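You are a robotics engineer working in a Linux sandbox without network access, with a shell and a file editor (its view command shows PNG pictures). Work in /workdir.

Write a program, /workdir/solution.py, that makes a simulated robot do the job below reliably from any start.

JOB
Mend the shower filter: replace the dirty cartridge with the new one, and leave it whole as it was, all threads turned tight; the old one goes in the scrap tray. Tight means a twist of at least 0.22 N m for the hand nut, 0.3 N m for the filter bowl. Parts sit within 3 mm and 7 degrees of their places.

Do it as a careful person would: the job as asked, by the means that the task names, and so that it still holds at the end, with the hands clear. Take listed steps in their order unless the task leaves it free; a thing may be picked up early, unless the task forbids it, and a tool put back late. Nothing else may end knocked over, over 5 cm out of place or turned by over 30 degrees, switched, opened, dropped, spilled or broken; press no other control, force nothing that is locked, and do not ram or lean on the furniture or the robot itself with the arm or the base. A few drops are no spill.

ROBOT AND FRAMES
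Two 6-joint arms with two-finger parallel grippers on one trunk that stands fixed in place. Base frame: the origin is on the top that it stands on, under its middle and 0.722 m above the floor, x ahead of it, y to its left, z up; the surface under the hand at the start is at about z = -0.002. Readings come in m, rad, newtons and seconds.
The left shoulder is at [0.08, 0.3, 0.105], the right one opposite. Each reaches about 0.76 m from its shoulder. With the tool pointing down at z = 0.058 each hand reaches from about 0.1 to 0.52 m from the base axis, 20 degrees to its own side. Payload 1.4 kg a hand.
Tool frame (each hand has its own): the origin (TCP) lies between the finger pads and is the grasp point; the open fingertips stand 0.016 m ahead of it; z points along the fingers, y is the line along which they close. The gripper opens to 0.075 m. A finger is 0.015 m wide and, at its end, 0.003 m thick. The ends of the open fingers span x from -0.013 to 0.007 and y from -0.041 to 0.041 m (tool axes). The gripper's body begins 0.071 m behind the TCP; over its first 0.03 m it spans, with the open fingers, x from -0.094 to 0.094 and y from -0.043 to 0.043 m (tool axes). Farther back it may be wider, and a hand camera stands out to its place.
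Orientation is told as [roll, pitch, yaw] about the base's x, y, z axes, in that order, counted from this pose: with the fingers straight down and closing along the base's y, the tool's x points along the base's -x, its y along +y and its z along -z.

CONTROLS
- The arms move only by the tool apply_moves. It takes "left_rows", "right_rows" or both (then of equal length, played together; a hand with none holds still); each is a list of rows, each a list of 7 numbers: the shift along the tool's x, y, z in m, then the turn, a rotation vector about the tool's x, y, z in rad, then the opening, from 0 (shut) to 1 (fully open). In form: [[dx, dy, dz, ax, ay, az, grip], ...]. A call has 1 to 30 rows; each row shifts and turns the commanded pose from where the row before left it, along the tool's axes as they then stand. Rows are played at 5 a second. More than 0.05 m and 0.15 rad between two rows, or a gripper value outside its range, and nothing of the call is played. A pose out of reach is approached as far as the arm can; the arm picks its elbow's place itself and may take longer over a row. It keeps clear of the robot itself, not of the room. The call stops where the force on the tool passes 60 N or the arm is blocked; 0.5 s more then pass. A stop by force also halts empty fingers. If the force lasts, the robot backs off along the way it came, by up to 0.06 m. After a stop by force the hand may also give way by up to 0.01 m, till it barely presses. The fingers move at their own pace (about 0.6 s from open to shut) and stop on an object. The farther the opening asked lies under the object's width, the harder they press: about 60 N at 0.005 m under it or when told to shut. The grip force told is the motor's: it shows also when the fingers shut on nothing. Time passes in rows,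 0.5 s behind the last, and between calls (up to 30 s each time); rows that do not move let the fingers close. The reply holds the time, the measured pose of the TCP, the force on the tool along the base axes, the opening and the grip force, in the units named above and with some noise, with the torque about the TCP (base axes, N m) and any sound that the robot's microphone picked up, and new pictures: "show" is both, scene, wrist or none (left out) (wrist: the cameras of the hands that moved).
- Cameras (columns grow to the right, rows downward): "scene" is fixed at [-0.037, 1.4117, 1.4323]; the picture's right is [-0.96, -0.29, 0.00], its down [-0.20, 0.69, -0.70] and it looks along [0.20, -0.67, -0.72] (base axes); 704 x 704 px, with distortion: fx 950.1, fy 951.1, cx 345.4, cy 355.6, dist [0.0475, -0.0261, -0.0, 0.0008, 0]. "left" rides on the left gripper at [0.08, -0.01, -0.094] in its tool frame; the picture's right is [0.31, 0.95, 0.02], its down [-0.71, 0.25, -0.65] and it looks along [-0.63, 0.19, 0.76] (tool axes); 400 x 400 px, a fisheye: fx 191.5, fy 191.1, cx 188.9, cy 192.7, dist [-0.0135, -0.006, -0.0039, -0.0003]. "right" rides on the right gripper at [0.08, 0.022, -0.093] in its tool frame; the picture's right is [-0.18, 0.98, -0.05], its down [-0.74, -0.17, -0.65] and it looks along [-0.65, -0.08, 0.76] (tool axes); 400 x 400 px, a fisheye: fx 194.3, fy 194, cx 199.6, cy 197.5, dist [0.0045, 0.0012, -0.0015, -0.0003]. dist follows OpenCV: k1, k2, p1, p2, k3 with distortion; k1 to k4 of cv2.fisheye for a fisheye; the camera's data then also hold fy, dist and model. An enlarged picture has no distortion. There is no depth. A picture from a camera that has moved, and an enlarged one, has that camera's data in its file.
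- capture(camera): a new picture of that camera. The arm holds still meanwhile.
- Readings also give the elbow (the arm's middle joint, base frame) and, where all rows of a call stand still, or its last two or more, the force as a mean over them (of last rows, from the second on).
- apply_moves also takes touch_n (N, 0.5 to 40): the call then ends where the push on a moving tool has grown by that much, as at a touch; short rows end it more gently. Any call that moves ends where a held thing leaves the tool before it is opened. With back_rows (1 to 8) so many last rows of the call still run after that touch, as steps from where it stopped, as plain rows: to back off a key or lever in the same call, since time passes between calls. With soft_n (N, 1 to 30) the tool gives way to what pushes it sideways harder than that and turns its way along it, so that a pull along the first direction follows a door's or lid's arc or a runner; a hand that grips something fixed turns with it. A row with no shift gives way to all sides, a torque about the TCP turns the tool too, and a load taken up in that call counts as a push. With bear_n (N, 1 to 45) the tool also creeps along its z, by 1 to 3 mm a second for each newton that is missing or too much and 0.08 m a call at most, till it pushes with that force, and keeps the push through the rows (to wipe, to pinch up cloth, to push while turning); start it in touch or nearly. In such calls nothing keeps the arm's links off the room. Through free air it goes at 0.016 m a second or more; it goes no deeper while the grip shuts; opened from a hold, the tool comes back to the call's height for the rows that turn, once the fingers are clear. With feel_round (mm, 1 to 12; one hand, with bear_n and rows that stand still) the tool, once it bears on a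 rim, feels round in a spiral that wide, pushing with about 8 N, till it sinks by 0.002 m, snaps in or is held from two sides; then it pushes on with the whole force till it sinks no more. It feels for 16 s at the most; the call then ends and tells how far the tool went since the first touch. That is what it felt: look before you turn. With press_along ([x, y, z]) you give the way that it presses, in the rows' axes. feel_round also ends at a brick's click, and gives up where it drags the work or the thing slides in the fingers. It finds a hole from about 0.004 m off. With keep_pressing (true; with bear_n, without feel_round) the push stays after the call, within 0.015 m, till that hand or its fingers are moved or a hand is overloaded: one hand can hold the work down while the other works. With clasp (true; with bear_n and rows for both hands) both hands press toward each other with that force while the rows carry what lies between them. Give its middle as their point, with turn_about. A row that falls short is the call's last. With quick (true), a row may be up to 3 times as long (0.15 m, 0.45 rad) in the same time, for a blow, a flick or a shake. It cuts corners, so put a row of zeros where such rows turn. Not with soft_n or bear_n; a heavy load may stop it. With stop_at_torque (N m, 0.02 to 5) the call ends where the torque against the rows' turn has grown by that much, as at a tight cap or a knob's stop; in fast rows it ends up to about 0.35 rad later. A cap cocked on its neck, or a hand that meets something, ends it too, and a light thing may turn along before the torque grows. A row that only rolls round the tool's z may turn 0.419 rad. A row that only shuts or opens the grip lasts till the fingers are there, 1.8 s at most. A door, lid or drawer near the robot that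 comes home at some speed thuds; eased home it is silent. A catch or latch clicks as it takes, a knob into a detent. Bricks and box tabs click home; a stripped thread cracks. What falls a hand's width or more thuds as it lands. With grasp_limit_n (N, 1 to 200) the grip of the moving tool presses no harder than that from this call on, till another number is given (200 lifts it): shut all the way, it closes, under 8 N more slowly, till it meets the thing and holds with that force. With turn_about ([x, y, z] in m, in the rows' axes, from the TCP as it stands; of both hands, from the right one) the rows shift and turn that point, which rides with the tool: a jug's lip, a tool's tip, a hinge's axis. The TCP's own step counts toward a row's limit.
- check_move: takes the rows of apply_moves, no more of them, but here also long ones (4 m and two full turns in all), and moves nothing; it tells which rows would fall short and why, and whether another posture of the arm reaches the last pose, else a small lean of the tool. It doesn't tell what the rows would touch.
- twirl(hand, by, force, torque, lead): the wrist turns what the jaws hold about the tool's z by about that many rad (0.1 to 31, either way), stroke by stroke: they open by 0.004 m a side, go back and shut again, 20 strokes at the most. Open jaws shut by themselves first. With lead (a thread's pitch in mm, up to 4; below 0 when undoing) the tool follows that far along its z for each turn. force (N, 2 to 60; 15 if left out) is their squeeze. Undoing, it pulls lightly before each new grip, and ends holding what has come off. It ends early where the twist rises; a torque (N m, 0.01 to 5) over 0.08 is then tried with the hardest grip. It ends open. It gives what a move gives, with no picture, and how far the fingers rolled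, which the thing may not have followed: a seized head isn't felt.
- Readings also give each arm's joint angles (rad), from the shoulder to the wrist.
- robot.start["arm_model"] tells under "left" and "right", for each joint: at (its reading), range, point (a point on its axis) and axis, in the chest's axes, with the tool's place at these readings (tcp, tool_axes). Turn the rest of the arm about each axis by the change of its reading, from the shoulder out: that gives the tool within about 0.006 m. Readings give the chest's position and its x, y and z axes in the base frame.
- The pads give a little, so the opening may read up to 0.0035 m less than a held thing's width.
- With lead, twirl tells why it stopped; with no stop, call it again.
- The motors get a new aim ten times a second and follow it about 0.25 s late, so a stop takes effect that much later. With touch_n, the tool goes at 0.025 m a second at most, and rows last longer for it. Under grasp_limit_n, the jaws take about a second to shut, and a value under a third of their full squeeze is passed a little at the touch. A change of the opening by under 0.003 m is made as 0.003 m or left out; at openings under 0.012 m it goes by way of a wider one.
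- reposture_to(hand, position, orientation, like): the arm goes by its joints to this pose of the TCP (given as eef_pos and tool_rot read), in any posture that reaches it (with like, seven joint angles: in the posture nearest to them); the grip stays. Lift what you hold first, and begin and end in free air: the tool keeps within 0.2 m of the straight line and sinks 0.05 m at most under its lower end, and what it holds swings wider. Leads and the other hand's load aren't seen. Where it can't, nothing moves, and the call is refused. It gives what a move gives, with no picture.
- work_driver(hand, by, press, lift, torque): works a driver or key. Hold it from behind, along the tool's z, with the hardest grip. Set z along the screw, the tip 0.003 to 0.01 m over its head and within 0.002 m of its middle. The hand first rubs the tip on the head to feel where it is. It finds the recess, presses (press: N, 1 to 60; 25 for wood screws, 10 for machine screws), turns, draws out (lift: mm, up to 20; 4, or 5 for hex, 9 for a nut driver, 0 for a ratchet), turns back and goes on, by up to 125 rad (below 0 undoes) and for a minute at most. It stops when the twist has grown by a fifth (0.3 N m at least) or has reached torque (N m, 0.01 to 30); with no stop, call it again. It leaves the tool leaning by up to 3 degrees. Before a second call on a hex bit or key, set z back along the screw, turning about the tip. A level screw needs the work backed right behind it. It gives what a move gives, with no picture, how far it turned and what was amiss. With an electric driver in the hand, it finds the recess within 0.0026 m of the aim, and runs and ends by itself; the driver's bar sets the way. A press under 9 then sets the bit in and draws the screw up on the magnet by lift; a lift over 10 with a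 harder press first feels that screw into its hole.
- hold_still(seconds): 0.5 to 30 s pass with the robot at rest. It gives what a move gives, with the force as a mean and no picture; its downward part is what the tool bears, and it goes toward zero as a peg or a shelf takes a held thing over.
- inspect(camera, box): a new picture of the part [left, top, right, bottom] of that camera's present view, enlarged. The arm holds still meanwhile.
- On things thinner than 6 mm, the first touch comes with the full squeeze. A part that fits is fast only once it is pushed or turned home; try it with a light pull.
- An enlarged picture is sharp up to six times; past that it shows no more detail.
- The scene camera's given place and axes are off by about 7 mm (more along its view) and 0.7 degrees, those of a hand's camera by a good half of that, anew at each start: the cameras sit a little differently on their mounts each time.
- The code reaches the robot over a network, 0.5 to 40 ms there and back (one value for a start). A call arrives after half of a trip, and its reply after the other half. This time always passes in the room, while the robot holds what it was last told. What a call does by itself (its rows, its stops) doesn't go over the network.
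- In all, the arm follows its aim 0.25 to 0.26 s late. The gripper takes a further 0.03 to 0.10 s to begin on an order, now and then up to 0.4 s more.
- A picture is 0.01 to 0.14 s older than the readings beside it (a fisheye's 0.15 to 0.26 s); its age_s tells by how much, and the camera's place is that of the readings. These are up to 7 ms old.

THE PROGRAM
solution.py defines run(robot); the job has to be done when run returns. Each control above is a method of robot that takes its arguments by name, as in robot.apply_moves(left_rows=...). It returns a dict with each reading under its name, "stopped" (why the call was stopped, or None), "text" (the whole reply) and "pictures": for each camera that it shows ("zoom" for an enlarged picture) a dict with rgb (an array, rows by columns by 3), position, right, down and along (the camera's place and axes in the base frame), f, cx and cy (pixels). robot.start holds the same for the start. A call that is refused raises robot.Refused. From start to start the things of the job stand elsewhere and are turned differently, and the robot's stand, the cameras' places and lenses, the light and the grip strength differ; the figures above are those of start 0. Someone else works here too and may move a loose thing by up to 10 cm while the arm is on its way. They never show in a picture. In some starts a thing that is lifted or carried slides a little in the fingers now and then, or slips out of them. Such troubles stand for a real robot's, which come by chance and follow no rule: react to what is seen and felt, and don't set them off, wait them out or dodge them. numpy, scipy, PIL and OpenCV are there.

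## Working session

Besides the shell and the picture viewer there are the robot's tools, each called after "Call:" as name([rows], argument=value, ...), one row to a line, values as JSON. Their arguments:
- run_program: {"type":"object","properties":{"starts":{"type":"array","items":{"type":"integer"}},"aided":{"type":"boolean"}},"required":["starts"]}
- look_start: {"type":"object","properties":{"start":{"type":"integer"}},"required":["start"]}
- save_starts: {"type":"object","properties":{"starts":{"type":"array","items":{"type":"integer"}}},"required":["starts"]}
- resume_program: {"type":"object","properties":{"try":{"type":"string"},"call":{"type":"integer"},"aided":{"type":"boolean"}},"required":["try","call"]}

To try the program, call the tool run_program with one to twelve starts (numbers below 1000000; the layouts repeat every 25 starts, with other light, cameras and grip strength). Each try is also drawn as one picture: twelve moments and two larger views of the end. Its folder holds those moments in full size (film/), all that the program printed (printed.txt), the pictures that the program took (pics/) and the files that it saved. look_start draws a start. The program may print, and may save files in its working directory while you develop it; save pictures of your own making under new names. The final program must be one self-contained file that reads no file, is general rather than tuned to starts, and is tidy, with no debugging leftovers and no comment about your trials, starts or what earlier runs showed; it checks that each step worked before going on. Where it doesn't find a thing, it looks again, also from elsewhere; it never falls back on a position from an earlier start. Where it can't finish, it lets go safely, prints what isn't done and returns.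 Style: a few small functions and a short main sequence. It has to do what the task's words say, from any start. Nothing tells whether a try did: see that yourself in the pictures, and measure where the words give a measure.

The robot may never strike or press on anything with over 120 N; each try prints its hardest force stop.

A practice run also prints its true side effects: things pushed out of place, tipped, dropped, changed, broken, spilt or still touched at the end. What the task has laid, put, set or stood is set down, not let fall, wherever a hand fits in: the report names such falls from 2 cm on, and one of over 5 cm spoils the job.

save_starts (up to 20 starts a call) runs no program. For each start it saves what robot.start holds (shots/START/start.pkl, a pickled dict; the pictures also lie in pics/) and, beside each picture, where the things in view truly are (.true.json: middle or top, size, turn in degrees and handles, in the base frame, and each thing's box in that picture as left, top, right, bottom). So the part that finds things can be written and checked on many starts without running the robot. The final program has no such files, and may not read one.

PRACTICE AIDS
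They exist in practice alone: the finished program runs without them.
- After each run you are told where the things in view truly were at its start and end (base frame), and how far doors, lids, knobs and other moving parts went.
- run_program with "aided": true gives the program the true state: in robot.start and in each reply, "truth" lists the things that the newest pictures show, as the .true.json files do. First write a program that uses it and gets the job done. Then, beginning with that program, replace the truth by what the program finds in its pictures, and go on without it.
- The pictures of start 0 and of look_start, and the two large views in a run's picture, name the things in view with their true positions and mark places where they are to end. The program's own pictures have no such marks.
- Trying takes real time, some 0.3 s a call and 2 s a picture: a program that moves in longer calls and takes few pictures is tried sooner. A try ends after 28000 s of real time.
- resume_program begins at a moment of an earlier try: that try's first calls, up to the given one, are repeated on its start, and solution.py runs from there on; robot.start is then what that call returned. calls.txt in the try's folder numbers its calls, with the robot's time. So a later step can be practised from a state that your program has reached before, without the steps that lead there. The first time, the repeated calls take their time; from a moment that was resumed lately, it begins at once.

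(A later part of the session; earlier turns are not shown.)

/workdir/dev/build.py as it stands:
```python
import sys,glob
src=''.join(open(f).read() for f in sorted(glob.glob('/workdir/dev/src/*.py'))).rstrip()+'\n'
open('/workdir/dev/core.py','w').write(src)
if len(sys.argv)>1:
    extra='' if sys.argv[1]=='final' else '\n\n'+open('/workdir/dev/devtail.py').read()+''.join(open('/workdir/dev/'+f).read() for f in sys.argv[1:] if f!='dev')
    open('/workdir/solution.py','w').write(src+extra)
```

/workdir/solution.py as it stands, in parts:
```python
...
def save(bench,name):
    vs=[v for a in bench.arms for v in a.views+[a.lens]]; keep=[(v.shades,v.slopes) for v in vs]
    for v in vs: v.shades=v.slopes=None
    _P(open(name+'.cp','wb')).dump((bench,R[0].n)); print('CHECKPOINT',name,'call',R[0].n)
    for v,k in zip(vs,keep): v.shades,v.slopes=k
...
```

```bash
cd /workdir/dev && cat src/i_hands.py
```

```text
# ---------------------------------------------------------------- carrying parts

def travel(bench, arm, goal):
    """Go to the goal or to just above it, no higher than is needed to clear everything."""
    make_way(bench, arm)
    arm.move(*way_over(bench, arm, goal), rest=2)
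    arm.anchor()


def way_over(bench, arm, goal):
    bulk = HAND
    if arm.held:
        rim = [arm.held.radius * heading(angle) for angle in np.arange(0, 6.2, 0.52)]
        bulk = np.r_[HAND, apply(arm.grasp, rim)]
    for floor in np.arange(0.075, 0.2, 0.02):
        way = arm.arc(*[arm.raised(end, max(floor - apply(end, bulk)[:, 2].min(), 0)) for end in (arm.aim, goal)])
        if min(bench.clearance(apply(pose, bulk), bench.standing(arm.held)) for pose in way) > 0.018:
            break
    return way


def make_way(bench, working=None):
    """Take all but the working arm to their rest, up and out at the side."""
    for arm in bench.arms:
        rest = arm.stance(arm.base + heading(np.sign(arm.base[1])) * 0.22 + UP * 0.22, 0.5)
        if arm is not working and norm(gap(arm.aim, rest)) > 0.05:
            arm.move(*arm.arc(arm.raised(arm.aim, max(0.22 - arm.aim[2, 3], 0)), rest))


def presenting(bench, arm, grasp, *points):
    """The easiest poses that bring the foot of a part so grasped to the points, or None."""
    lean = np.clip(np.arctan2(-grasp[0, 2], -grasp[2, 2]), -0.62, 0.62)
    options = []
    for swing in np.arange(-1.6, 1.7, 0.4):
        poses = [arm.stance(point, lean, swing) for point in points]
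        poses = [moved(pose, point - (pose @ grasp)[:3, 3]) for pose, point in zip(poses, points)]
        options.append((abs(swing) + 100 * bench.crowding(arm, poses[0]), poses))
    options.sort(key=lambda option: option[0])
    return next((poses for _, poses in options if all(map(arm.reaches, poses))), None)


def lift_for(bench, part):
    """How far the part has to go along its axis to be clear."""
    return bench.head.at(1, 0.02)[2] - part.at(0)[2] if bench.on_rod(part) else 0.03


def best_grip(bench, arm, part, goals):
    """The easiest hold from which the arm can lift the part and stand it at the goals; either end may be its top."""
    options = []
    for axes in (part.pose[:3, :3], part.pose[:3, :3] @ FINGERS_DOWN)[:2 if part.bore else 1]:
        turned = part.placed(part.at(0.5), axes)
        point, tilt = turned.at(1, -part.pinch), turned.tilt * (norm(turned.tilt) > 0.07)
        for lean, swing in itertools.product(np.arange(-1, 1.05, 0.1), np.arange(-3, 3.1, 0.3)):
            pose = frame(point, turn(tilt)) @ frame(-point) @ arm.stance(point, lean, swing)
            if pose[2, 2] < -0.6:
                cost = 3 * abs(lean - 0.12) + 0.3 * abs(swing) + 100 * bench.crowding(arm, pose)
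                options.append((cost, pose, turned.pose))
    for _, pose, part.pose in sorted(options, key=lambda option: option[0]):
        if (arm.reaches(pose) and arm.reaches(moved(pose, UP * (lift_for(bench, part) + 0.01)))
                and presenting(bench, arm, inv(pose) @ part.pose, *goals)):
            return pose
    raise Failed(f"the {part.name} lies where it cannot be gripped")


def shut_on(arm, part, force):
    arm.settle(tries=3)
    if abs(arm.jaws(0, force) + 0.001 - part.width) > 0.005:
        raise Failed(f"the fingers missed the {part.name}")


def see_in_hand(arm):
    """Measure how the held part sits in the fingers."""
    view = arm.look(arm.held)
    for shift, spin in ((0.0015, 0.04), (0.005, 0.15)):
        seen = replace(arm.held)
        if fit(seen, [view], shift, (spin, spin, 0)) > FOUND:
            arm.held.pose, arm.grasp = seen.pose, inv(arm.pose) @ seen.pose
            return
    raise Failed(f"the {arm.held.name} is not to be seen in the hand")


def pick_up(bench, arm, part, *goals):
    """Lift a part that has just been located, unscrewing it if need be."""
    if part.pitch and bench.on_rod(part):
        unscrew(bench, arm, part)
    else:
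        pose = best_grip(bench, arm, part, goals)
        travel(bench, arm, pose)
        if fit(replace(part), [arm.look(part)], 0.001) < FOUND / 1.5:
            raise Failed(f"the {part.name} has been moved")
        arm.move(pose, speed=0.06)
        shut_on(arm, part, 25)
    arm.held, arm.grasp = part, inv(arm.pose) @ part.pose
    along = bench.head.pose[:3, 2] if bench.on_rod(part) else UP
    arm.move(moved(arm.aim, along * lift_for(bench, part)), speed=0.04, rest=2)
    see_in_hand(arm)


def touch_down(arm):
    """Sink in small steps till the held part bears on something."""
    for _ in range(20):
        arm.move(moved(arm.aim, -UP * 0.0015))
        if arm.pose[2, 3] - arm.aim[2, 3] > 0.003:
            arm.move(moved(arm.aim, UP * 0.002))
            return
    raise Failed(f"there is nothing under the {arm.held.name}")


def let_go(arm, rise=0.03):
    """Open a little, rise clear, and open wide."""
    part, arm.held = arm.held, None
    if part:
        arm.move(arm.aim)
    arm.jaws(arm.reading("gripper_width") + 0.016)
    arm.move(arm.raised(arm.aim, rise), speed=0.06)
    arm.jaws(0.075)


def set_down(bench, arm, spot):
    """Stand the held part at the spot and see that it stands there."""
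    part = arm.held
    for rise in (0.05, 0.015):
        poses = presenting(bench, arm, arm.grasp, spot, spot + UP * rise)
        if not poses:
            raise Failed(f"the {part.name} cannot be stood where it should go")
        travel(bench, arm, poses[1])
        see_in_hand(arm)
    arm.move(poses[1], speed=0.06)
    arm.settle(0.002, tries=2)
    touch_down(arm)
    let_go(arm)
    part.pose = frame(part.at(0))
    if fit(part, [arm.look(part)]) < FOUND:
        locate(bench, part)
    if norm(part.tilt) > 0.2 or apart(part.at(0), spot) > 0.03:
        raise Failed(f"the {part.name} does not stand where it was put")


# ---------------------------------------------------------------- threads

def widest_stroke(arm, point, lift=0.0):
    """The lean, and the swing to either side, for turning a part that is then lifted so far."""
    for span, lean in itertools.product(np.arange(1.45, 0.5, -0.15), np.arange(0.1, 0.65, 0.05)):
        poses = [arm.stance(point + UP * 0.008, lean, swing) for swing in (-span, span)]
        if lean < 0.22 + 4 * lift and all(map(arm.reaches, poses + [arm.stance(point + UP * lift, lean)])):
            return lean, span
    raise Failed("the arm has no room to turn there")


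def swing_to(arm, lean, end, pitch=0.0, **options):
    """Swing the hand about the upright through its pinch, following a thread; tells if a torque ended it."""
    point, start = apply(arm.aim, PINCH), arm.swing
    swings = np.linspace(start, end, int(abs(end - start) / 0.105) + 2)[1:]
    return arm.move(*[arm.stance(point + UP * pitch * (swing - start) / (2 * np.pi), lean, swing) for swing in swings],
                    **options)


def take_hold(arm, part, lean, swing, force):
    """Open, swing back round the threaded part, see where it has got to, and shut on it."""
    arm.held = None
    arm.jaws(part.width + 0.02)
    views = [arm.look(part)]
    swing_to(arm, lean, swing, rest=1)
    if fit(part, views + [arm.look(part)], 0.002, (0.01, 0.01, 0)) < FOUND / 1.5:
        raise Failed(f"the {part.name} has left its thread")
    arm.move(arm.stance(part.at(1, -part.pinch), lean, swing), speed=0.05)
    shut_on(arm, part, force)


def comes_off(arm, part):
    """Pull lightly; tells if the part follows, and then keeps hold of it."""
    arm.move(arm.aim)
    aim, height = arm.aim, arm.pose[2, 3]
    part.pose = frame(apply(arm.pose, PINCH) - UP * (part.height - part.pinch))
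    arm.held, arm.grasp = part, inv(arm.pose) @ part.pose
    arm.move(moved(aim, UP * (height + 0.005 - aim[2, 3])), speed=0.02)
    if arm.pose[2, 3] < height + 0.003:
        arm.held = None
        arm.move(aim)
    return arm.held


def unscrew(bench, arm, part):
    """Turn the part loose, stroke by stroke, till it comes off its thread."""
    for stroke in range(30):
        lean, span = widest_stroke(arm, part.at(1, -part.pinch), lift_for(bench, part) + 0.012 if stroke else 0)
        take_hold(arm, part, lean, -span, 30 if stroke % 5 else 200)
        swing_to(arm, lean, span, part.pitch, press=2)
        if stroke and comes_off(arm, part):
            swing_to(arm, lean, 0)
            return
        arm.move(arm.aim)
    raise Failed(f"the {part.name} does not come off")


def screw_tight(arm, part):
    """Run the part down its thread with a light grip, then tighten it with a hard one."""
    for stroke in range(30):
        lean, span = widest_stroke(arm, part.at(1, -part.pinch))
        take_hold(arm, part, lean, span, 12)
        if swing_to(arm, lean, -span, part.pitch, press=3, stop_at_torque=0.12):
            take_hold(arm, part, lean, 0.5, 200)
            while arm.swing > -0.7:
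                swing_to(arm, lean, arm.swing - 0.03, part.pitch, press=4)
                if arm.reading("ft_torque")[2] > part.twist:
                    arm.move(arm.pose)
                    return
        elif stroke == 5 and comes_off(arm, part):
            break
        arm.move(arm.aim)
    raise Failed(f"the {part.name} does not take on its thread")


def slip_on(bench, arm, mouth, depth):
    """Feel for the place near the mouth at which the held part sinks by depth."""
    part, foot = arm.held, arm.grasp[:3, 3]
    x, y = np.mgrid[-0.005:0.005:0.0002, -0.005:0.005:0.0002]
    offsets = np.dstack([x, y, 0 * x])
    belief, offset, rim = 1 / (1 + (np.hypot(x, y) / 0.0015) ** 2) ** 2, None, None
    offset = np.cross(UP, unit(at_height(mouth, 0) - arm.base)) * 0.004
    for _ in range(25):
        see_in_hand(arm)
        above = moved(arm.aim, mouth + offset + UP * 0.004 - (arm.aim @ arm.grasp)[:3, 3])
        arm.move(above, speed=0.03)
        arm.settle(0.0005, foot, 4)
        arm.move(moved(above, -UP * (0.004 + depth)), speed=0.015)
        arm.move(arm.aim, press=2 + part.weight)
        reached = part.at(0) - mouth
        rim = reached[2] if rim is None else rim
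        if reached[2] < rim - 0.55 * depth:
            return
        belief *= 1 - 0.9 * np.exp(-(apart(offsets, reached) / 0.0009) ** 4)
        offset = offsets.reshape(-1, 3)[gaussian_filter(belief, 2).argmax()]
        arm.move(moved(above, UP * 0.002), speed=0.03, rest=1)
    raise Failed(f"the {part.name} does not go on")
```

```bash
cd /workdir/dev && rm -f HALT && cat > e10.py <<'EOF'
def persist(bench,step,part):
    save(bench,step.__name__+'_'+part.name.split()[0]); return step(bench,part)
EOF
python3 build.py e10.py && python3 -c "import ast;ast.parse(open('/workdir/solution.py').read())"
```

```text
(no output)
```

Call:
run_program(starts=[112,113,110], aided=true)

```text
start 112: the program ran to its end; ended at 849 s after 612 calls; force stops 0; side effects: filter new is still touched; picture: runs/018_start112/film.png
truly, at the start (base frame, m): new cartridge middle [0.304, -0.242, 0.024], turned 19.0 degrees; spacer disc middle [0.338, 0.207, 0.081], turned -97.0 degrees; carbon block middle [0.338, 0.207, 0.101], turned -97.0 degrees; filter bowl middle [0.338, 0.207, 0.099], turned -97.0 degrees; dirty cartridge middle [0.338, 0.207, 0.057], turned -97.0 degrees; scrap tray top [0.386, 0.019, 0.009], turned 83.0 degrees; filter head middle [0.338, 0.207, 0.065], turned -97.0 degrees; folded yellow t-shirt middle [0.563, -0.258, 0.029], turned 84.0 degrees; folded red t-shirt middle [0.553, -0.25, 0.008], turned 82.0 degrees; linen tray middle [0.557, -0.255, -0.001], turned 83.0 degrees; service board middle [0.328, 0.128, 0.002], turned -97.0 degrees; blue dish middle [0.517, -0.436, 0.002], turned 91.0 degrees; filter leaflet middle [0.619, 0.464, 0.126], turned -97.0 degrees; cedar block middle [0.639, 0.194, 0.011], turned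 -59.0 degrees; scrap tray middle [0.386, 0.019, 0.017], turned 83.0 degrees; teal t-shirt middle [0.567, 0.003, 0.025], its own corners (two of the hem, then the upper outer ends) [[0.645, 0.003, -0.005], [0.584, -0.007, -0.006], [0.555, 0.096, -0.006], [0.623, -0.074, -0.006]], the middle of its top edge [0.493, 0.048, -0.001], 20% lying open
truly, at the end (base frame, m): new cartridge middle [0.239, 0.099, 0.024], turned 72.0 degrees; spacer disc middle [0.282, 0.434, 0.009], turned -46.0 degrees; carbon block middle [0.362, 0.339, 0.021], turned -116.0 degrees; hand nut middle [0.288, 0.357, 0.011], turned 27.0 degrees; filter bowl middle [0.421, 0.477, 0.065], turned -15.0 degrees; dirty cartridge middle [0.385, 0.019, 0.028], turned -119.0 degrees; scrap tray top [0.386, 0.019, 0.009], turned 83.0 degrees; service board middle [0.328, 0.128, 0.002], turned -97.0 degrees; filter head middle [0.338, 0.207, 0.065], turned -96.0 degrees; scrap tray middle [0.386, 0.019, 0.017], turned 83.0 degrees; teal t-shirt middle [0.567, 0.003, 0.025], its own corners (two of the hem, then the upper outer ends) [[0.645, 0.003, -0.005], [0.584, -0.007, -0.006], [0.555, 0.096, -0.006], [0.623, -0.074, -0.006]], the middle of its top edge [0.493, 0.048, -0.001], 20% lying open; cedar block middle [0.639, 0.194, 0.011], turned -59.0 degrees
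EXC a if isinstance(x,Arm)),None)
  File "solution.py", line 904, in touch_down
    raise Failed(f"there is nothing under the {arm.held.name}")
<run_path>.Failed: there is nothing under the new cartridge

start 113: the program ran to its end; ended at 1250 s after 1022 calls; force stops 0; side effects: filter nut is still touched; picture: runs/018_start113/film.png
truly, at the start (base frame, m): new cartridge middle [0.299, -0.003, 0.025], turned -15.0 degrees; spacer disc middle [0.363, 0.274, 0.081], turned -100.0 degrees; carbon block middle [0.363, 0.274, 0.1], turned -100.0 degrees; hand nut middle [0.363, 0.274, 0.124], turned -43.0 degrees; filter bowl middle [0.363, 0.274, 0.099], turned -10.0 degrees; dirty cartridge middle [0.363, 0.274, 0.058], turned -100.0 degrees; scrap tray top [0.391, 0.125, 0.011], turned -83.0 degrees; blue dish middle [0.492, -0.365, 0.004], turned 80.0 degrees; folded red t-shirt middle [0.549, -0.19, 0.016], turned 79.0 degrees; folded yellow t-shirt middle [0.571, -0.194, 0.04], turned 83.0 degrees; linen tray middle [0.554, -0.198, 0.001], turned 80.0 degrees; filter head middle [0.363, 0.274, 0.066], turned -100.0 degrees; teal t-shirt middle [0.58, 0.059, 0.027], its own corners (two of the hem, then the upper outer ends) [[0.658, 0.054, -0.004], [0.596, 0.048, -0.004], [0.574, 0.152, -0.004], [0.631, -0.022, -0.004]], the middle of its top edge [0.509, 0.108, 0.001], 20% lying open; service board middle [0.349, 0.198, 0.004], turned -100.0 degrees; scrap tray middle [0.391, 0.125, 0.017], turned -83.0 degrees
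truly, at the end (base frame, m): new cartridge middle [0.363, 0.274, 0.058], turned 34.0 degrees; spacer disc middle [0.363, 0.275, 0.081], turned -129.0 degrees; carbon block middle [0.364, 0.275, 0.1], turned 16.0 degrees; hand nut middle [0.365, 0.276, 0.138], turned -71.0 degrees; filter bowl middle [0.442, 0.51, 0.065], turned -135.0 degrees; dirty cartridge middle [0.392, 0.124, 0.029], turned -106.0 degrees; scrap tray top [0.392, 0.125, 0.011], turned -83.0 degrees; filter head middle [0.364, 0.275, 0.066], turned -100.0 degrees; service board middle [0.35, 0.198, 0.004], turned -101.0 degrees; scrap tray middle [0.392, 0.125, 0.017], turned -83.0 degrees; cedar block middle [0.608, 0.209, 0.006], turned 30.0 degrees; teal t-shirt middle [0.58, 0.059, 0.027], its own corners (two of the hem, then the upper outer ends) [[0.658, 0.054, -0.004], [0.596, 0.048, -0.004], [0.574, 0.152, -0.004], [0.631, -0.022, -0.004]], the middle of its top edge [0.509, 0.108, 0.001], 20% lying open; filter leaflet middle [0.654, 0.51, 0.128], turned -99.0 degrees; blue dish middle [0.492, -0.365, 0.004], turned 80.0 degrees
EXC **k); arm=next((x for x in a if isinstance(x,Arm)),None)
  File "solution.py", line 1033, in slip_on
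    raise Failed(f"the {part.name} does not go on")
<run_path>.Failed: the hand nut does not go on

start 110: the program ran to its end; ended at 1599 s after 1077 calls; force stops 0; side effects: none; picture: runs/018_start110/film.png
truly, at the start (base frame, m): new cartridge middle [0.385, -0.506, 0.026], turned -147.0 degrees; spacer disc middle [0.282, -0.11, 0.08], turned -76.0 degrees; carbon block middle [0.282, -0.11, 0.1], turned -76.0 degrees; filter bowl middle [0.282, -0.11, 0.098], turned -76.0 degrees; dirty cartridge middle [0.282, -0.11, 0.058], turned -76.0 degrees; scrap tray top [0.363, -0.35, 0.012], turned 79.0 degrees; scrap tray middle [0.363, -0.35, 0.02], turned 79.0 degrees; filter leaflet middle [0.458, 0.229, 0.129], turned -74.0 degrees; service board middle [0.3, -0.184, 0.006], turned -76.0 degrees; teal t-shirt middle [0.568, -0.215, 0.029], its own corners (two of the hem, then the upper outer ends) [[0.641, -0.187, -0.002], [0.587, -0.218, -0.002], [0.524, -0.132, -0.002], [0.648, -0.267, -0.002]], the middle of its top edge [0.482, -0.199, 0.003], 20% lying open; filter head middle [0.282, -0.11, 0.066], turned -76.0 degrees; cedar block middle [0.475, -0.068, 0.008], turned 96.0 degrees; folded yellow t-shirt middle [0.634, -0.474, 0.048], turned 116.0 degrees; folded red t-shirt middle [0.649, -0.462, 0.023], turned 109.0 degrees; linen tray middle [0.65, -0.459, 0.003], turned 104.0 degrees
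truly, at the end (base frame, m): new cartridge middle [0.282, -0.111, 0.058], turned -76.0 degrees; spacer disc middle [0.283, -0.111, 0.08], turned -134.0 degrees; carbon block middle [0.283, -0.111, 0.1], turned -112.0 degrees; filter bowl middle [0.282, -0.111, 0.098], turned -41.0 degrees; dirty cartridge middle [0.361, -0.352, 0.03], turned -124.0 degrees; scrap tray top [0.363, -0.35, 0.012], turned 79.0 degrees; scrap tray middle [0.363, -0.35, 0.02], turned 79.0 degrees; service board middle [0.3, -0.184, 0.006], turned -76.0 degrees; filter leaflet middle [0.458, 0.229, 0.129], turned -74.0 degrees; filter head middle [0.282, -0.111, 0.066], turned -77.0 degrees
```

```bash
cd /workdir/runs; wc 018*/out.txt; tail -n1 018*/out.txt; cut -c1-150 018_start110/out.txt | head -90
```

```text
  352  7132 36890 018_start110/out.txt
  212  3627 19714 018_start112/out.txt
  311  5931 31739 018_start113/out.txt
  875 16690 88343 total
==> 018_start110/out.txt <==
real time 2271 cpu 43 sim 1598.9

==> 018_start112/out.txt <==
real time 1226 cpu 31 sim 849.4

==> 018_start113/out.txt <==
real time 2004 cpu 37 sim 1250.0
2 t0 > survey right
41    fit find_mount fingers 0.71 at [-0.6  0.6  8. ] d [-0.6  0.6  8. ] tilt [0.3 0.1] s1.000
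41 t52 > survey left
81    fit find_mount fingers 0.74 at [ 4.7 -4.1 -3.8] d [ 4.7 -4.1 -3.8] tilt [ 0.3 -0.1] s1.000
81    fit find_filter filter bowl 0.48 at [ 286.  -113.4   94.5] d [ 6.   2.6 -3.5] tilt [0.2 0.6] s0.994 err [ 4.  -3.4 -3.5] 0
93    fit best1 filter bowl 0.55 at [ 285.7 -113.4   95.6] d [-0.2  0.   1.1] tilt [-0.   0.4] s0.995 err [ 3.7 -3.4 -2.4] 0
93    fit best5 mat 0.70 at [239.   77.4   6.6] d [-5.  -6.6 -0.2] tilt [0.3 0.5] s0.985
94    fit best1 mat 0.59 at [240.5  77.9   6.8] d [1.5 0.5 0.2] tilt [0.2 0.7] s0.983
94 t152 > find_tray
103  < see_tray scrap tray True
103 t168 > locate new cartridge
112    fit best1 new cartridge 0.16 at [ 394.9 -515.2   23.1] d [-1.1  4.8 -1.6] tilt [0.  0.1] s0.995 err [ 9.9 -9.2 -2.9] 0
112    fit best13 new cartridge 0.66 at [ 386.6 -511.2   23.1] d [-8.3  3.9  0. ] tilt [0.6 0.7] s0.994 err [ 1.6 -5.2 -2.9] 0
CHECKPOINT put_aside_filter call 112
112 t182 > put_aside filter bowl
112 t182 > locate filter bowl
122    fit best1 filter bowl 0.54 at [ 285.8 -113.2   95.8] d [0.1 0.2 0.2] tilt [0.1 0.4] s0.995 err [ 3.8 -3.2 -2.2] 0
122 t203 > pick_up right filter bowl [0.243 0.099 0.007] [0.243 0.099 0.057]
126    fit take_hold filter bowl 0.54 at [ 285.6 -113.    96. ] d [-0.3  0.2  0.3] tilt [0.2 0.4] s0.995 err [ 3.6 -3.  -2. ] 0
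128  < shut_on right filter bowl 200  z 147.0 lag [-0.4  0.1  0.9  4.5] w 32.1 Tz -0.01 ([0.282, -0.11, 0.066], -76.0, 0)
129    swing_to sw1.45 z 148.3 lag [ 1.9  0.8  0.6 10.8] w 32.1 Tz -0.08 ([0.281, -0.111, 0.066], -75.0, 1)
135    fit take_hold filter bowl 0.49 at [ 285.7 -113.3   96.5] d [ 0.2 -0.3  0.5] tilt [-0.1  0.3] s0.995 err [ 3.7 -3.3 -1.5] 0
139  < shut_on right filter bowl 30  z 147.8 lag [-0.2 -0.3  0.6  5.2] w 32.3 Tz 0.01 ([0.282, -0.11, 0.066], -75.0, 0)
140    swing_to sw1.30 z 148.5 lag [ 0.5  1.4  0.8 16. ] w 32.3 Tz -0.05 ([0.282, -0.11, 0.066], -75.0, 0)
142    comes_off sw1.30 z 148.9 lag [-0.4  0.6  4.7  8.8] w 32.3 Tz -0.02 ([0.282, -0.11, 0.066], -75.0, 0)
143  < comes_off right filter bowl  z 148.5 lag [0.  1.  0.7 7.5] w 32.3 Tz -0.06 ([0.282, -0.11, 0.066], -75.0, 0)
148    fit take_hold filter bowl 0.46 at [ 285.8 -112.8   97.3] d [-0.1  1.3  0.2] tilt [-0.3  0.4] s0.995 err [ 3.8 -2.8 -1.7] 0
151  < shut_on right filter bowl 30  z 148.7 lag [ 0.4 -0.4  0.5 -4.5] w 32.5 Tz 0.0 ([0.282, -0.11, 0.066], -75.0, 0)
152    swing_to sw1.30 z 149.2 lag [ 0.4  1.6  0.7 17.2] w 32.5 Tz -0.09 ([0.282, -0.11, 0.066], -75.0, 0)
154    comes_off sw1.30 z 149.5 lag [-0.6  1.2  4.8  2. ] w 32.5 Tz -0.1 ([0.282, -0.11, 0.066], -75.0, 0)
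155  < comes_off right filter bowl  z 149.4 lag [-0.5  1.8  0.5  0.1] w 32.5 Tz -0.03 ([0.282, -0.11, 0.066], -75.0, 0)
160    fit take_hold filter bowl 0.47 at [ 286.  -112.9   97.8] d [-0.4  1.   0.2] tilt [-0.3  0.3] s0.995 err [ 4.  -2.9 -2.2] 0
164  < shut_on right filter bowl 30  z 149.0 lag [-0.2 -0.2  0.7 -7.2] w 32.1 Tz -0.01 ([0.282, -0.11, 0.066], -75.0, 0)
165    swing_to sw1.30 z 149.5 lag [0.5 0.2 1.  9.2] w 32.1 Tz -0.06 ([0.282, -0.11, 0.066], -75.0, 0)
167    comes_off sw1.30 z 150.1 lag [-0.2  0.2  4.8  1.2] w 32.1 Tz -0.04 ([0.282, -0.11, 0.066], -75.0, 0)
168  < comes_off right filter bowl  z 149.6 lag [ 0.5  0.7  0.9 -1.2] w 32.1 Tz 0.0 ([0.282, -0.11, 0.066], -75.0, 0)
173    fit take_hold filter bowl 0.45 at [ 286.1 -113.    98.8] d [0.1 0.  0.6] tilt [-0.3  0.4] s0.995 err [ 4.1 -3.  -2.2] 0
175  < shut_on right filter bowl 30  z 150.3 lag [ 0.2 -0.2  0.4 -0.7] w 32.1 Tz -0.01 ([0.282, -0.11, 0.066], -75.0, 0)
176    swing_to sw1.30 z 150.9 lag [ 0.5  1.   0.5 11.5] w 32.1 Tz -0.09 ([0.282, -0.11, 0.066], -75.0, 0)
178    comes_off sw1.30 z 151.4 lag [-0.3  0.7  4.7  1.9] w 32.1 Tz -0.03 ([0.282, -0.11, 0.066], -75.0, 0)
179  < comes_off right filter bowl  z 151.0 lag [-0.   0.9  0.4  1.8] w 32.1 Tz -0.05 ([0.282, -0.11, 0.066], -75.0, 0)
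184    fit take_hold filter bowl 0.47 at [ 285.8 -113.    99.7] d [-0.4  0.8  0.2] tilt [-0.3  0.4] s0.995 err [ 3.8 -3.  -2.3] 0
187  < shut_on right filter bowl 200  z 151.2 lag [ 0.2 -0.3  0.4  0.8] w 32.1 Tz -0.01 ([0.282, -0.11, 0.066], -75.0, 0)
188    swing_to sw1.30 z 152.1 lag [ 0.8  0.4  0.3 14.5] w 32.1 Tz -0.1 ([0.282, -0.11, 0.066], -75.0, 0)
190    comes_off sw1.30 z 152.6 lag [0.3 0.1 4.5 5.3] w 32.1 Tz -0.05 ([0.282, -0.11, 0.066], -75.0, 0)
191  < comes_off right filter bowl  z 152.3 lag [0.9 0.5 0.2 2.6] w 32.1 Tz 0.02 ([0.282, -0.11, 0.066], -75.0, 0)
196    fit take_hold filter bowl 0.46 at [ 285.7 -112.7  100.5] d [ 0.1  0.2 -0.3] tilt [-0.2  0.3] s0.995 err [ 3.7 -2.7 -1.5] 0
198  < shut_on right filter bowl 30  z 151.4 lag [ 0.7 -0.5  1.  -3. ] w 32.3 Tz 0.08 ([0.282, -0.11, 0.066], -75.0, 0)
199    swing_to sw1.30 z 152.0 lag [-0.5  2.1  1.1  9.8] w 32.3 Tz -0.07 ([0.282, -0.11, 0.066], -75.0, 0)
201    comes_off sw1.30 z 152.7 lag [-1.8  2.   4.4 -0.4] w 32.3 Tz -0.01 ([0.282, -0.11, 0.066], -75.0, 0)
202  < comes_off right filter bowl  z 152.3 lag [-0.8  2.6  0.8 -0.4] w 32.3 Tz 0.04 ([0.282, -0.11, 0.066], -75.0, 0)
207    fit take_hold filter bowl 0.44 at [ 286.2 -113.3  100.9] d [-1.3  1.4  0. ] tilt [-0.2  0.3] s0.995 err [ 4.2 -3.3 -2.1] 0
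211  < shut_on right filter bowl 30  z 152.4 lag [-0.4 -0.1  0.4  1.7] w 32.1 Tz 0.02 ([0.282, -0.11, 0.066], -75.0, 0)
212    swing_to sw1.30 z 152.6 lag [ 0.4 -0.4  1.   0.6] w 32.1 Tz -0.04 ([0.282, -0.11, 0.066], -75.0, 0)
214    comes_off sw1.30 z 157.6 lag [-0.2 -0.6  0.2 -4.5] w 32.1 Tz -0.01 ([0.282, -0.11, 0.066], -75.0, 0)
214  < comes_off right filter bowl True z 157.6 lag [-0.2 -0.6  0.2 -4.5] w 32.1 Tz -0.01 ([0.282, -0.11, 0.066], -75.0, 0)
217    fit see_in_hand filter bowl 0.59 at [ 288.5 -113.3  198.2] d [-0.2  0.6  0.7] tilt [-0.4 -0.3] s0.995 err [ 5.5 -3.3 -1.8] 1
217 t358 > set_down right [0.243 0.099 0.007]
220    fit see_in_hand filter bowl 0.57 at [247.  110.7 215. ] d [-0.1 -0.1  0. ] tilt [10.3 -5. ] s0.995 err [ 6.  -2.3 -2. ] 11
223    fit see_in_hand filter bowl 0.58 at [241.6 100.5 135.3] d [-0.   0.1 -0.1] tilt [ 0.3 -0.5] s0.995 err [ 4.6 -2.5 -2.7] 1
237  < touch_down right  z 115.4 lag [ 1.9 -0.7 -1.5 -7.6] w 32.1 Tz 0.01 ([0.282, -0.11, 0.066], -75.0, 0)
242    fit set_down filter bowl 0.60 at [240.5  98.2  63.1] d [-0.8 -2.  -1. ] tilt [0.3 0.5] s0.995 err [ 3.5 -1.8 -1.9] 0
CHECKPOINT put_aside_hand call 242
242 t380 > put_aside hand nut
242 t380 > locate hand nut
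251    fit best1 hand nut 0.60 at [ 285.6 -113.2  120.9] d [-0.3  0.2  1.1] tilt [0.1 0.6] s0.997 err [ 3.6 -3.2 -1.1] 0
251 t394 > pick_up right hand nut [ 0.19  -0.029  0.007] [ 0.19  -0.029  0.057]
255    fit take_hold hand nut 0.62 at [ 285.8 -113.1  120.8] d [ 0.2  0.1 -0.1] tilt [0.1 0.6] s0.997 err [ 3.8 -3.1 -1.2] 0
257  < shut_on right hand nut 200  z 122.4 lag [-0.8  0.2  0.9  5.9] w 24.3 Tz -0.04 ([0.282, -0.11, 0.066], -75.0, 0)
258    swing_to sw1.45 z 123.2 lag [0.7 0.4 0.7 7.6] w 24.1 Tz -0.07 ([0.282, -0.11, 0.066], -75.0, 0)
263    fit take_hold hand nut 0.65 at [ 285.6 -113.4  120.7] d [-0.2 -0.3 -0.1] tilt [0.1 0.6] s0.997 err [ 3.6 -3.4 -1.3] 0
265  < shut_on right hand nut 30  z 122.6 lag [-1.1  0.6  0.6  5.4] w 24.8 Tz -0.03 ([0.282, -0.11, 0.066], -75.0, 0)
266    swing_to sw1.45 z 123.0 lag [ 0.8 -0.5  0.8 -1. ] w 24.8 Tz -0.06 ([0.282, -0.11, 0.066], -75.0, 0)
268    comes_off sw1.45 z 123.2 lag [ 1.  -0.3  4.8 -1.6] w 24.8 Tz -0.03 ([0.282, -0.11, 0.066], -75.0, 0)
269  < comes_off right hand nut  z 123.0 lag [ 0.5 -0.8  0.7 -2. ] w 24.8 Tz 0.03 ([0.282, -0.11, 0.066], -75.0, 0)
274    fit take_hold hand nut 0.63 at [ 286.1 -113.6  121.9] d [ 1.5 -0.4  1.1] tilt [-0.1  0.2] s0.997 err [ 4.1 -3.6 -1.1] 0
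278  < shut_on right hand nut 30  z 125.0 lag [-0.2 -0.8 -0.7 -0.7] w 25.5 Tz 0.03 ([0.282, -0.11, 0.066], -75.0, 0)
279    swing_to sw1.45 z 125.1 lag [ 0.3  0.2 -0.2  8.5] w 25.5 Tz -0.07 ([0.282, -0.11, 0.066], -75.0, 0)
281    comes_off sw1.45 z 125.8 lag [ 0.6  0.1  4.5 -3. ] w 25.5 Tz -0.04 ([0.282, -0.11, 0.066], -75.0, 0)
282  < comes_off right hand nut  z 125.4 lag [ 0.2 -0.2 -0.5 -2.4] w 25.5 Tz -0.04 ([0.282, -0.11, 0.066], -75.0, 0)
287    fit take_hold hand nut 0.60 at [ 285.9 -113.1  122.2] d [ 0.5  0.7 -1.1] tilt [-0.3  0.2] s0.997 err [ 3.9 -3.1 -0.8] 0
289  < shut_on right hand nut 30  z 123.0 lag [-0.1  0.3  1.6  5.2] w 24.8 Tz -0.06 ([0.282, -0.11, 0.066], -75.0, 0)
290    swing_to sw1.45 z 123.3 lag [0.4 0.9 2.  4.6] w 24.5 Tz -0.05 ([0.282, -0.11, 0.066], -75.0, 0)
292    comes_off sw1.45 z 123.7 lag [ 1.   0.7  4.6 -1.7] w 24.3 Tz -0.03 ([0.282, -0.11, 0.066], -75.0, 0)
293  < comes_off right hand nut  z 123.4 lag [ 0.6  0.5  1.8 -2.5] w 24.3 Tz 0.02 ([0.282, -0.11, 0.066], -75.0, 0)
298    fit take_hold hand nut 0.61 at [ 285.3 -113.7  122.7] d [0.5 0.2 1.5] tilt [-0.1  0.2] s0.997 err [ 3.3 -3.7 -1.3] 0
301  < shut_on right hand nut 30  z 124.9 lag [-1.8  0.8  0.3  4.4] w 24.8 Tz 0.03 ([0.282, -0.111, 0.066], -75.0, 0)
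302    swing_to sw1.45 z 125.3 lag [ 0.3 -0.9  0.5  2.9] w 24.7 Tz -0.05 ([0.282, -0.11, 0.066], -75.0, 0)
304    comes_off sw1.45 z 125.7 lag [ 0.5 -0.8  4.7  0.3] w 24.7 Tz -0.02 ([0.282, -0.11, 0.066], -75.0, 0)
305  < comes_off right hand nut  z 125.3 lag [ 0.  -1.2  0.5  0.3] w 24.7 Tz -0.03 ([0.282, -0.11, 0.066], -75.0, 0)
```

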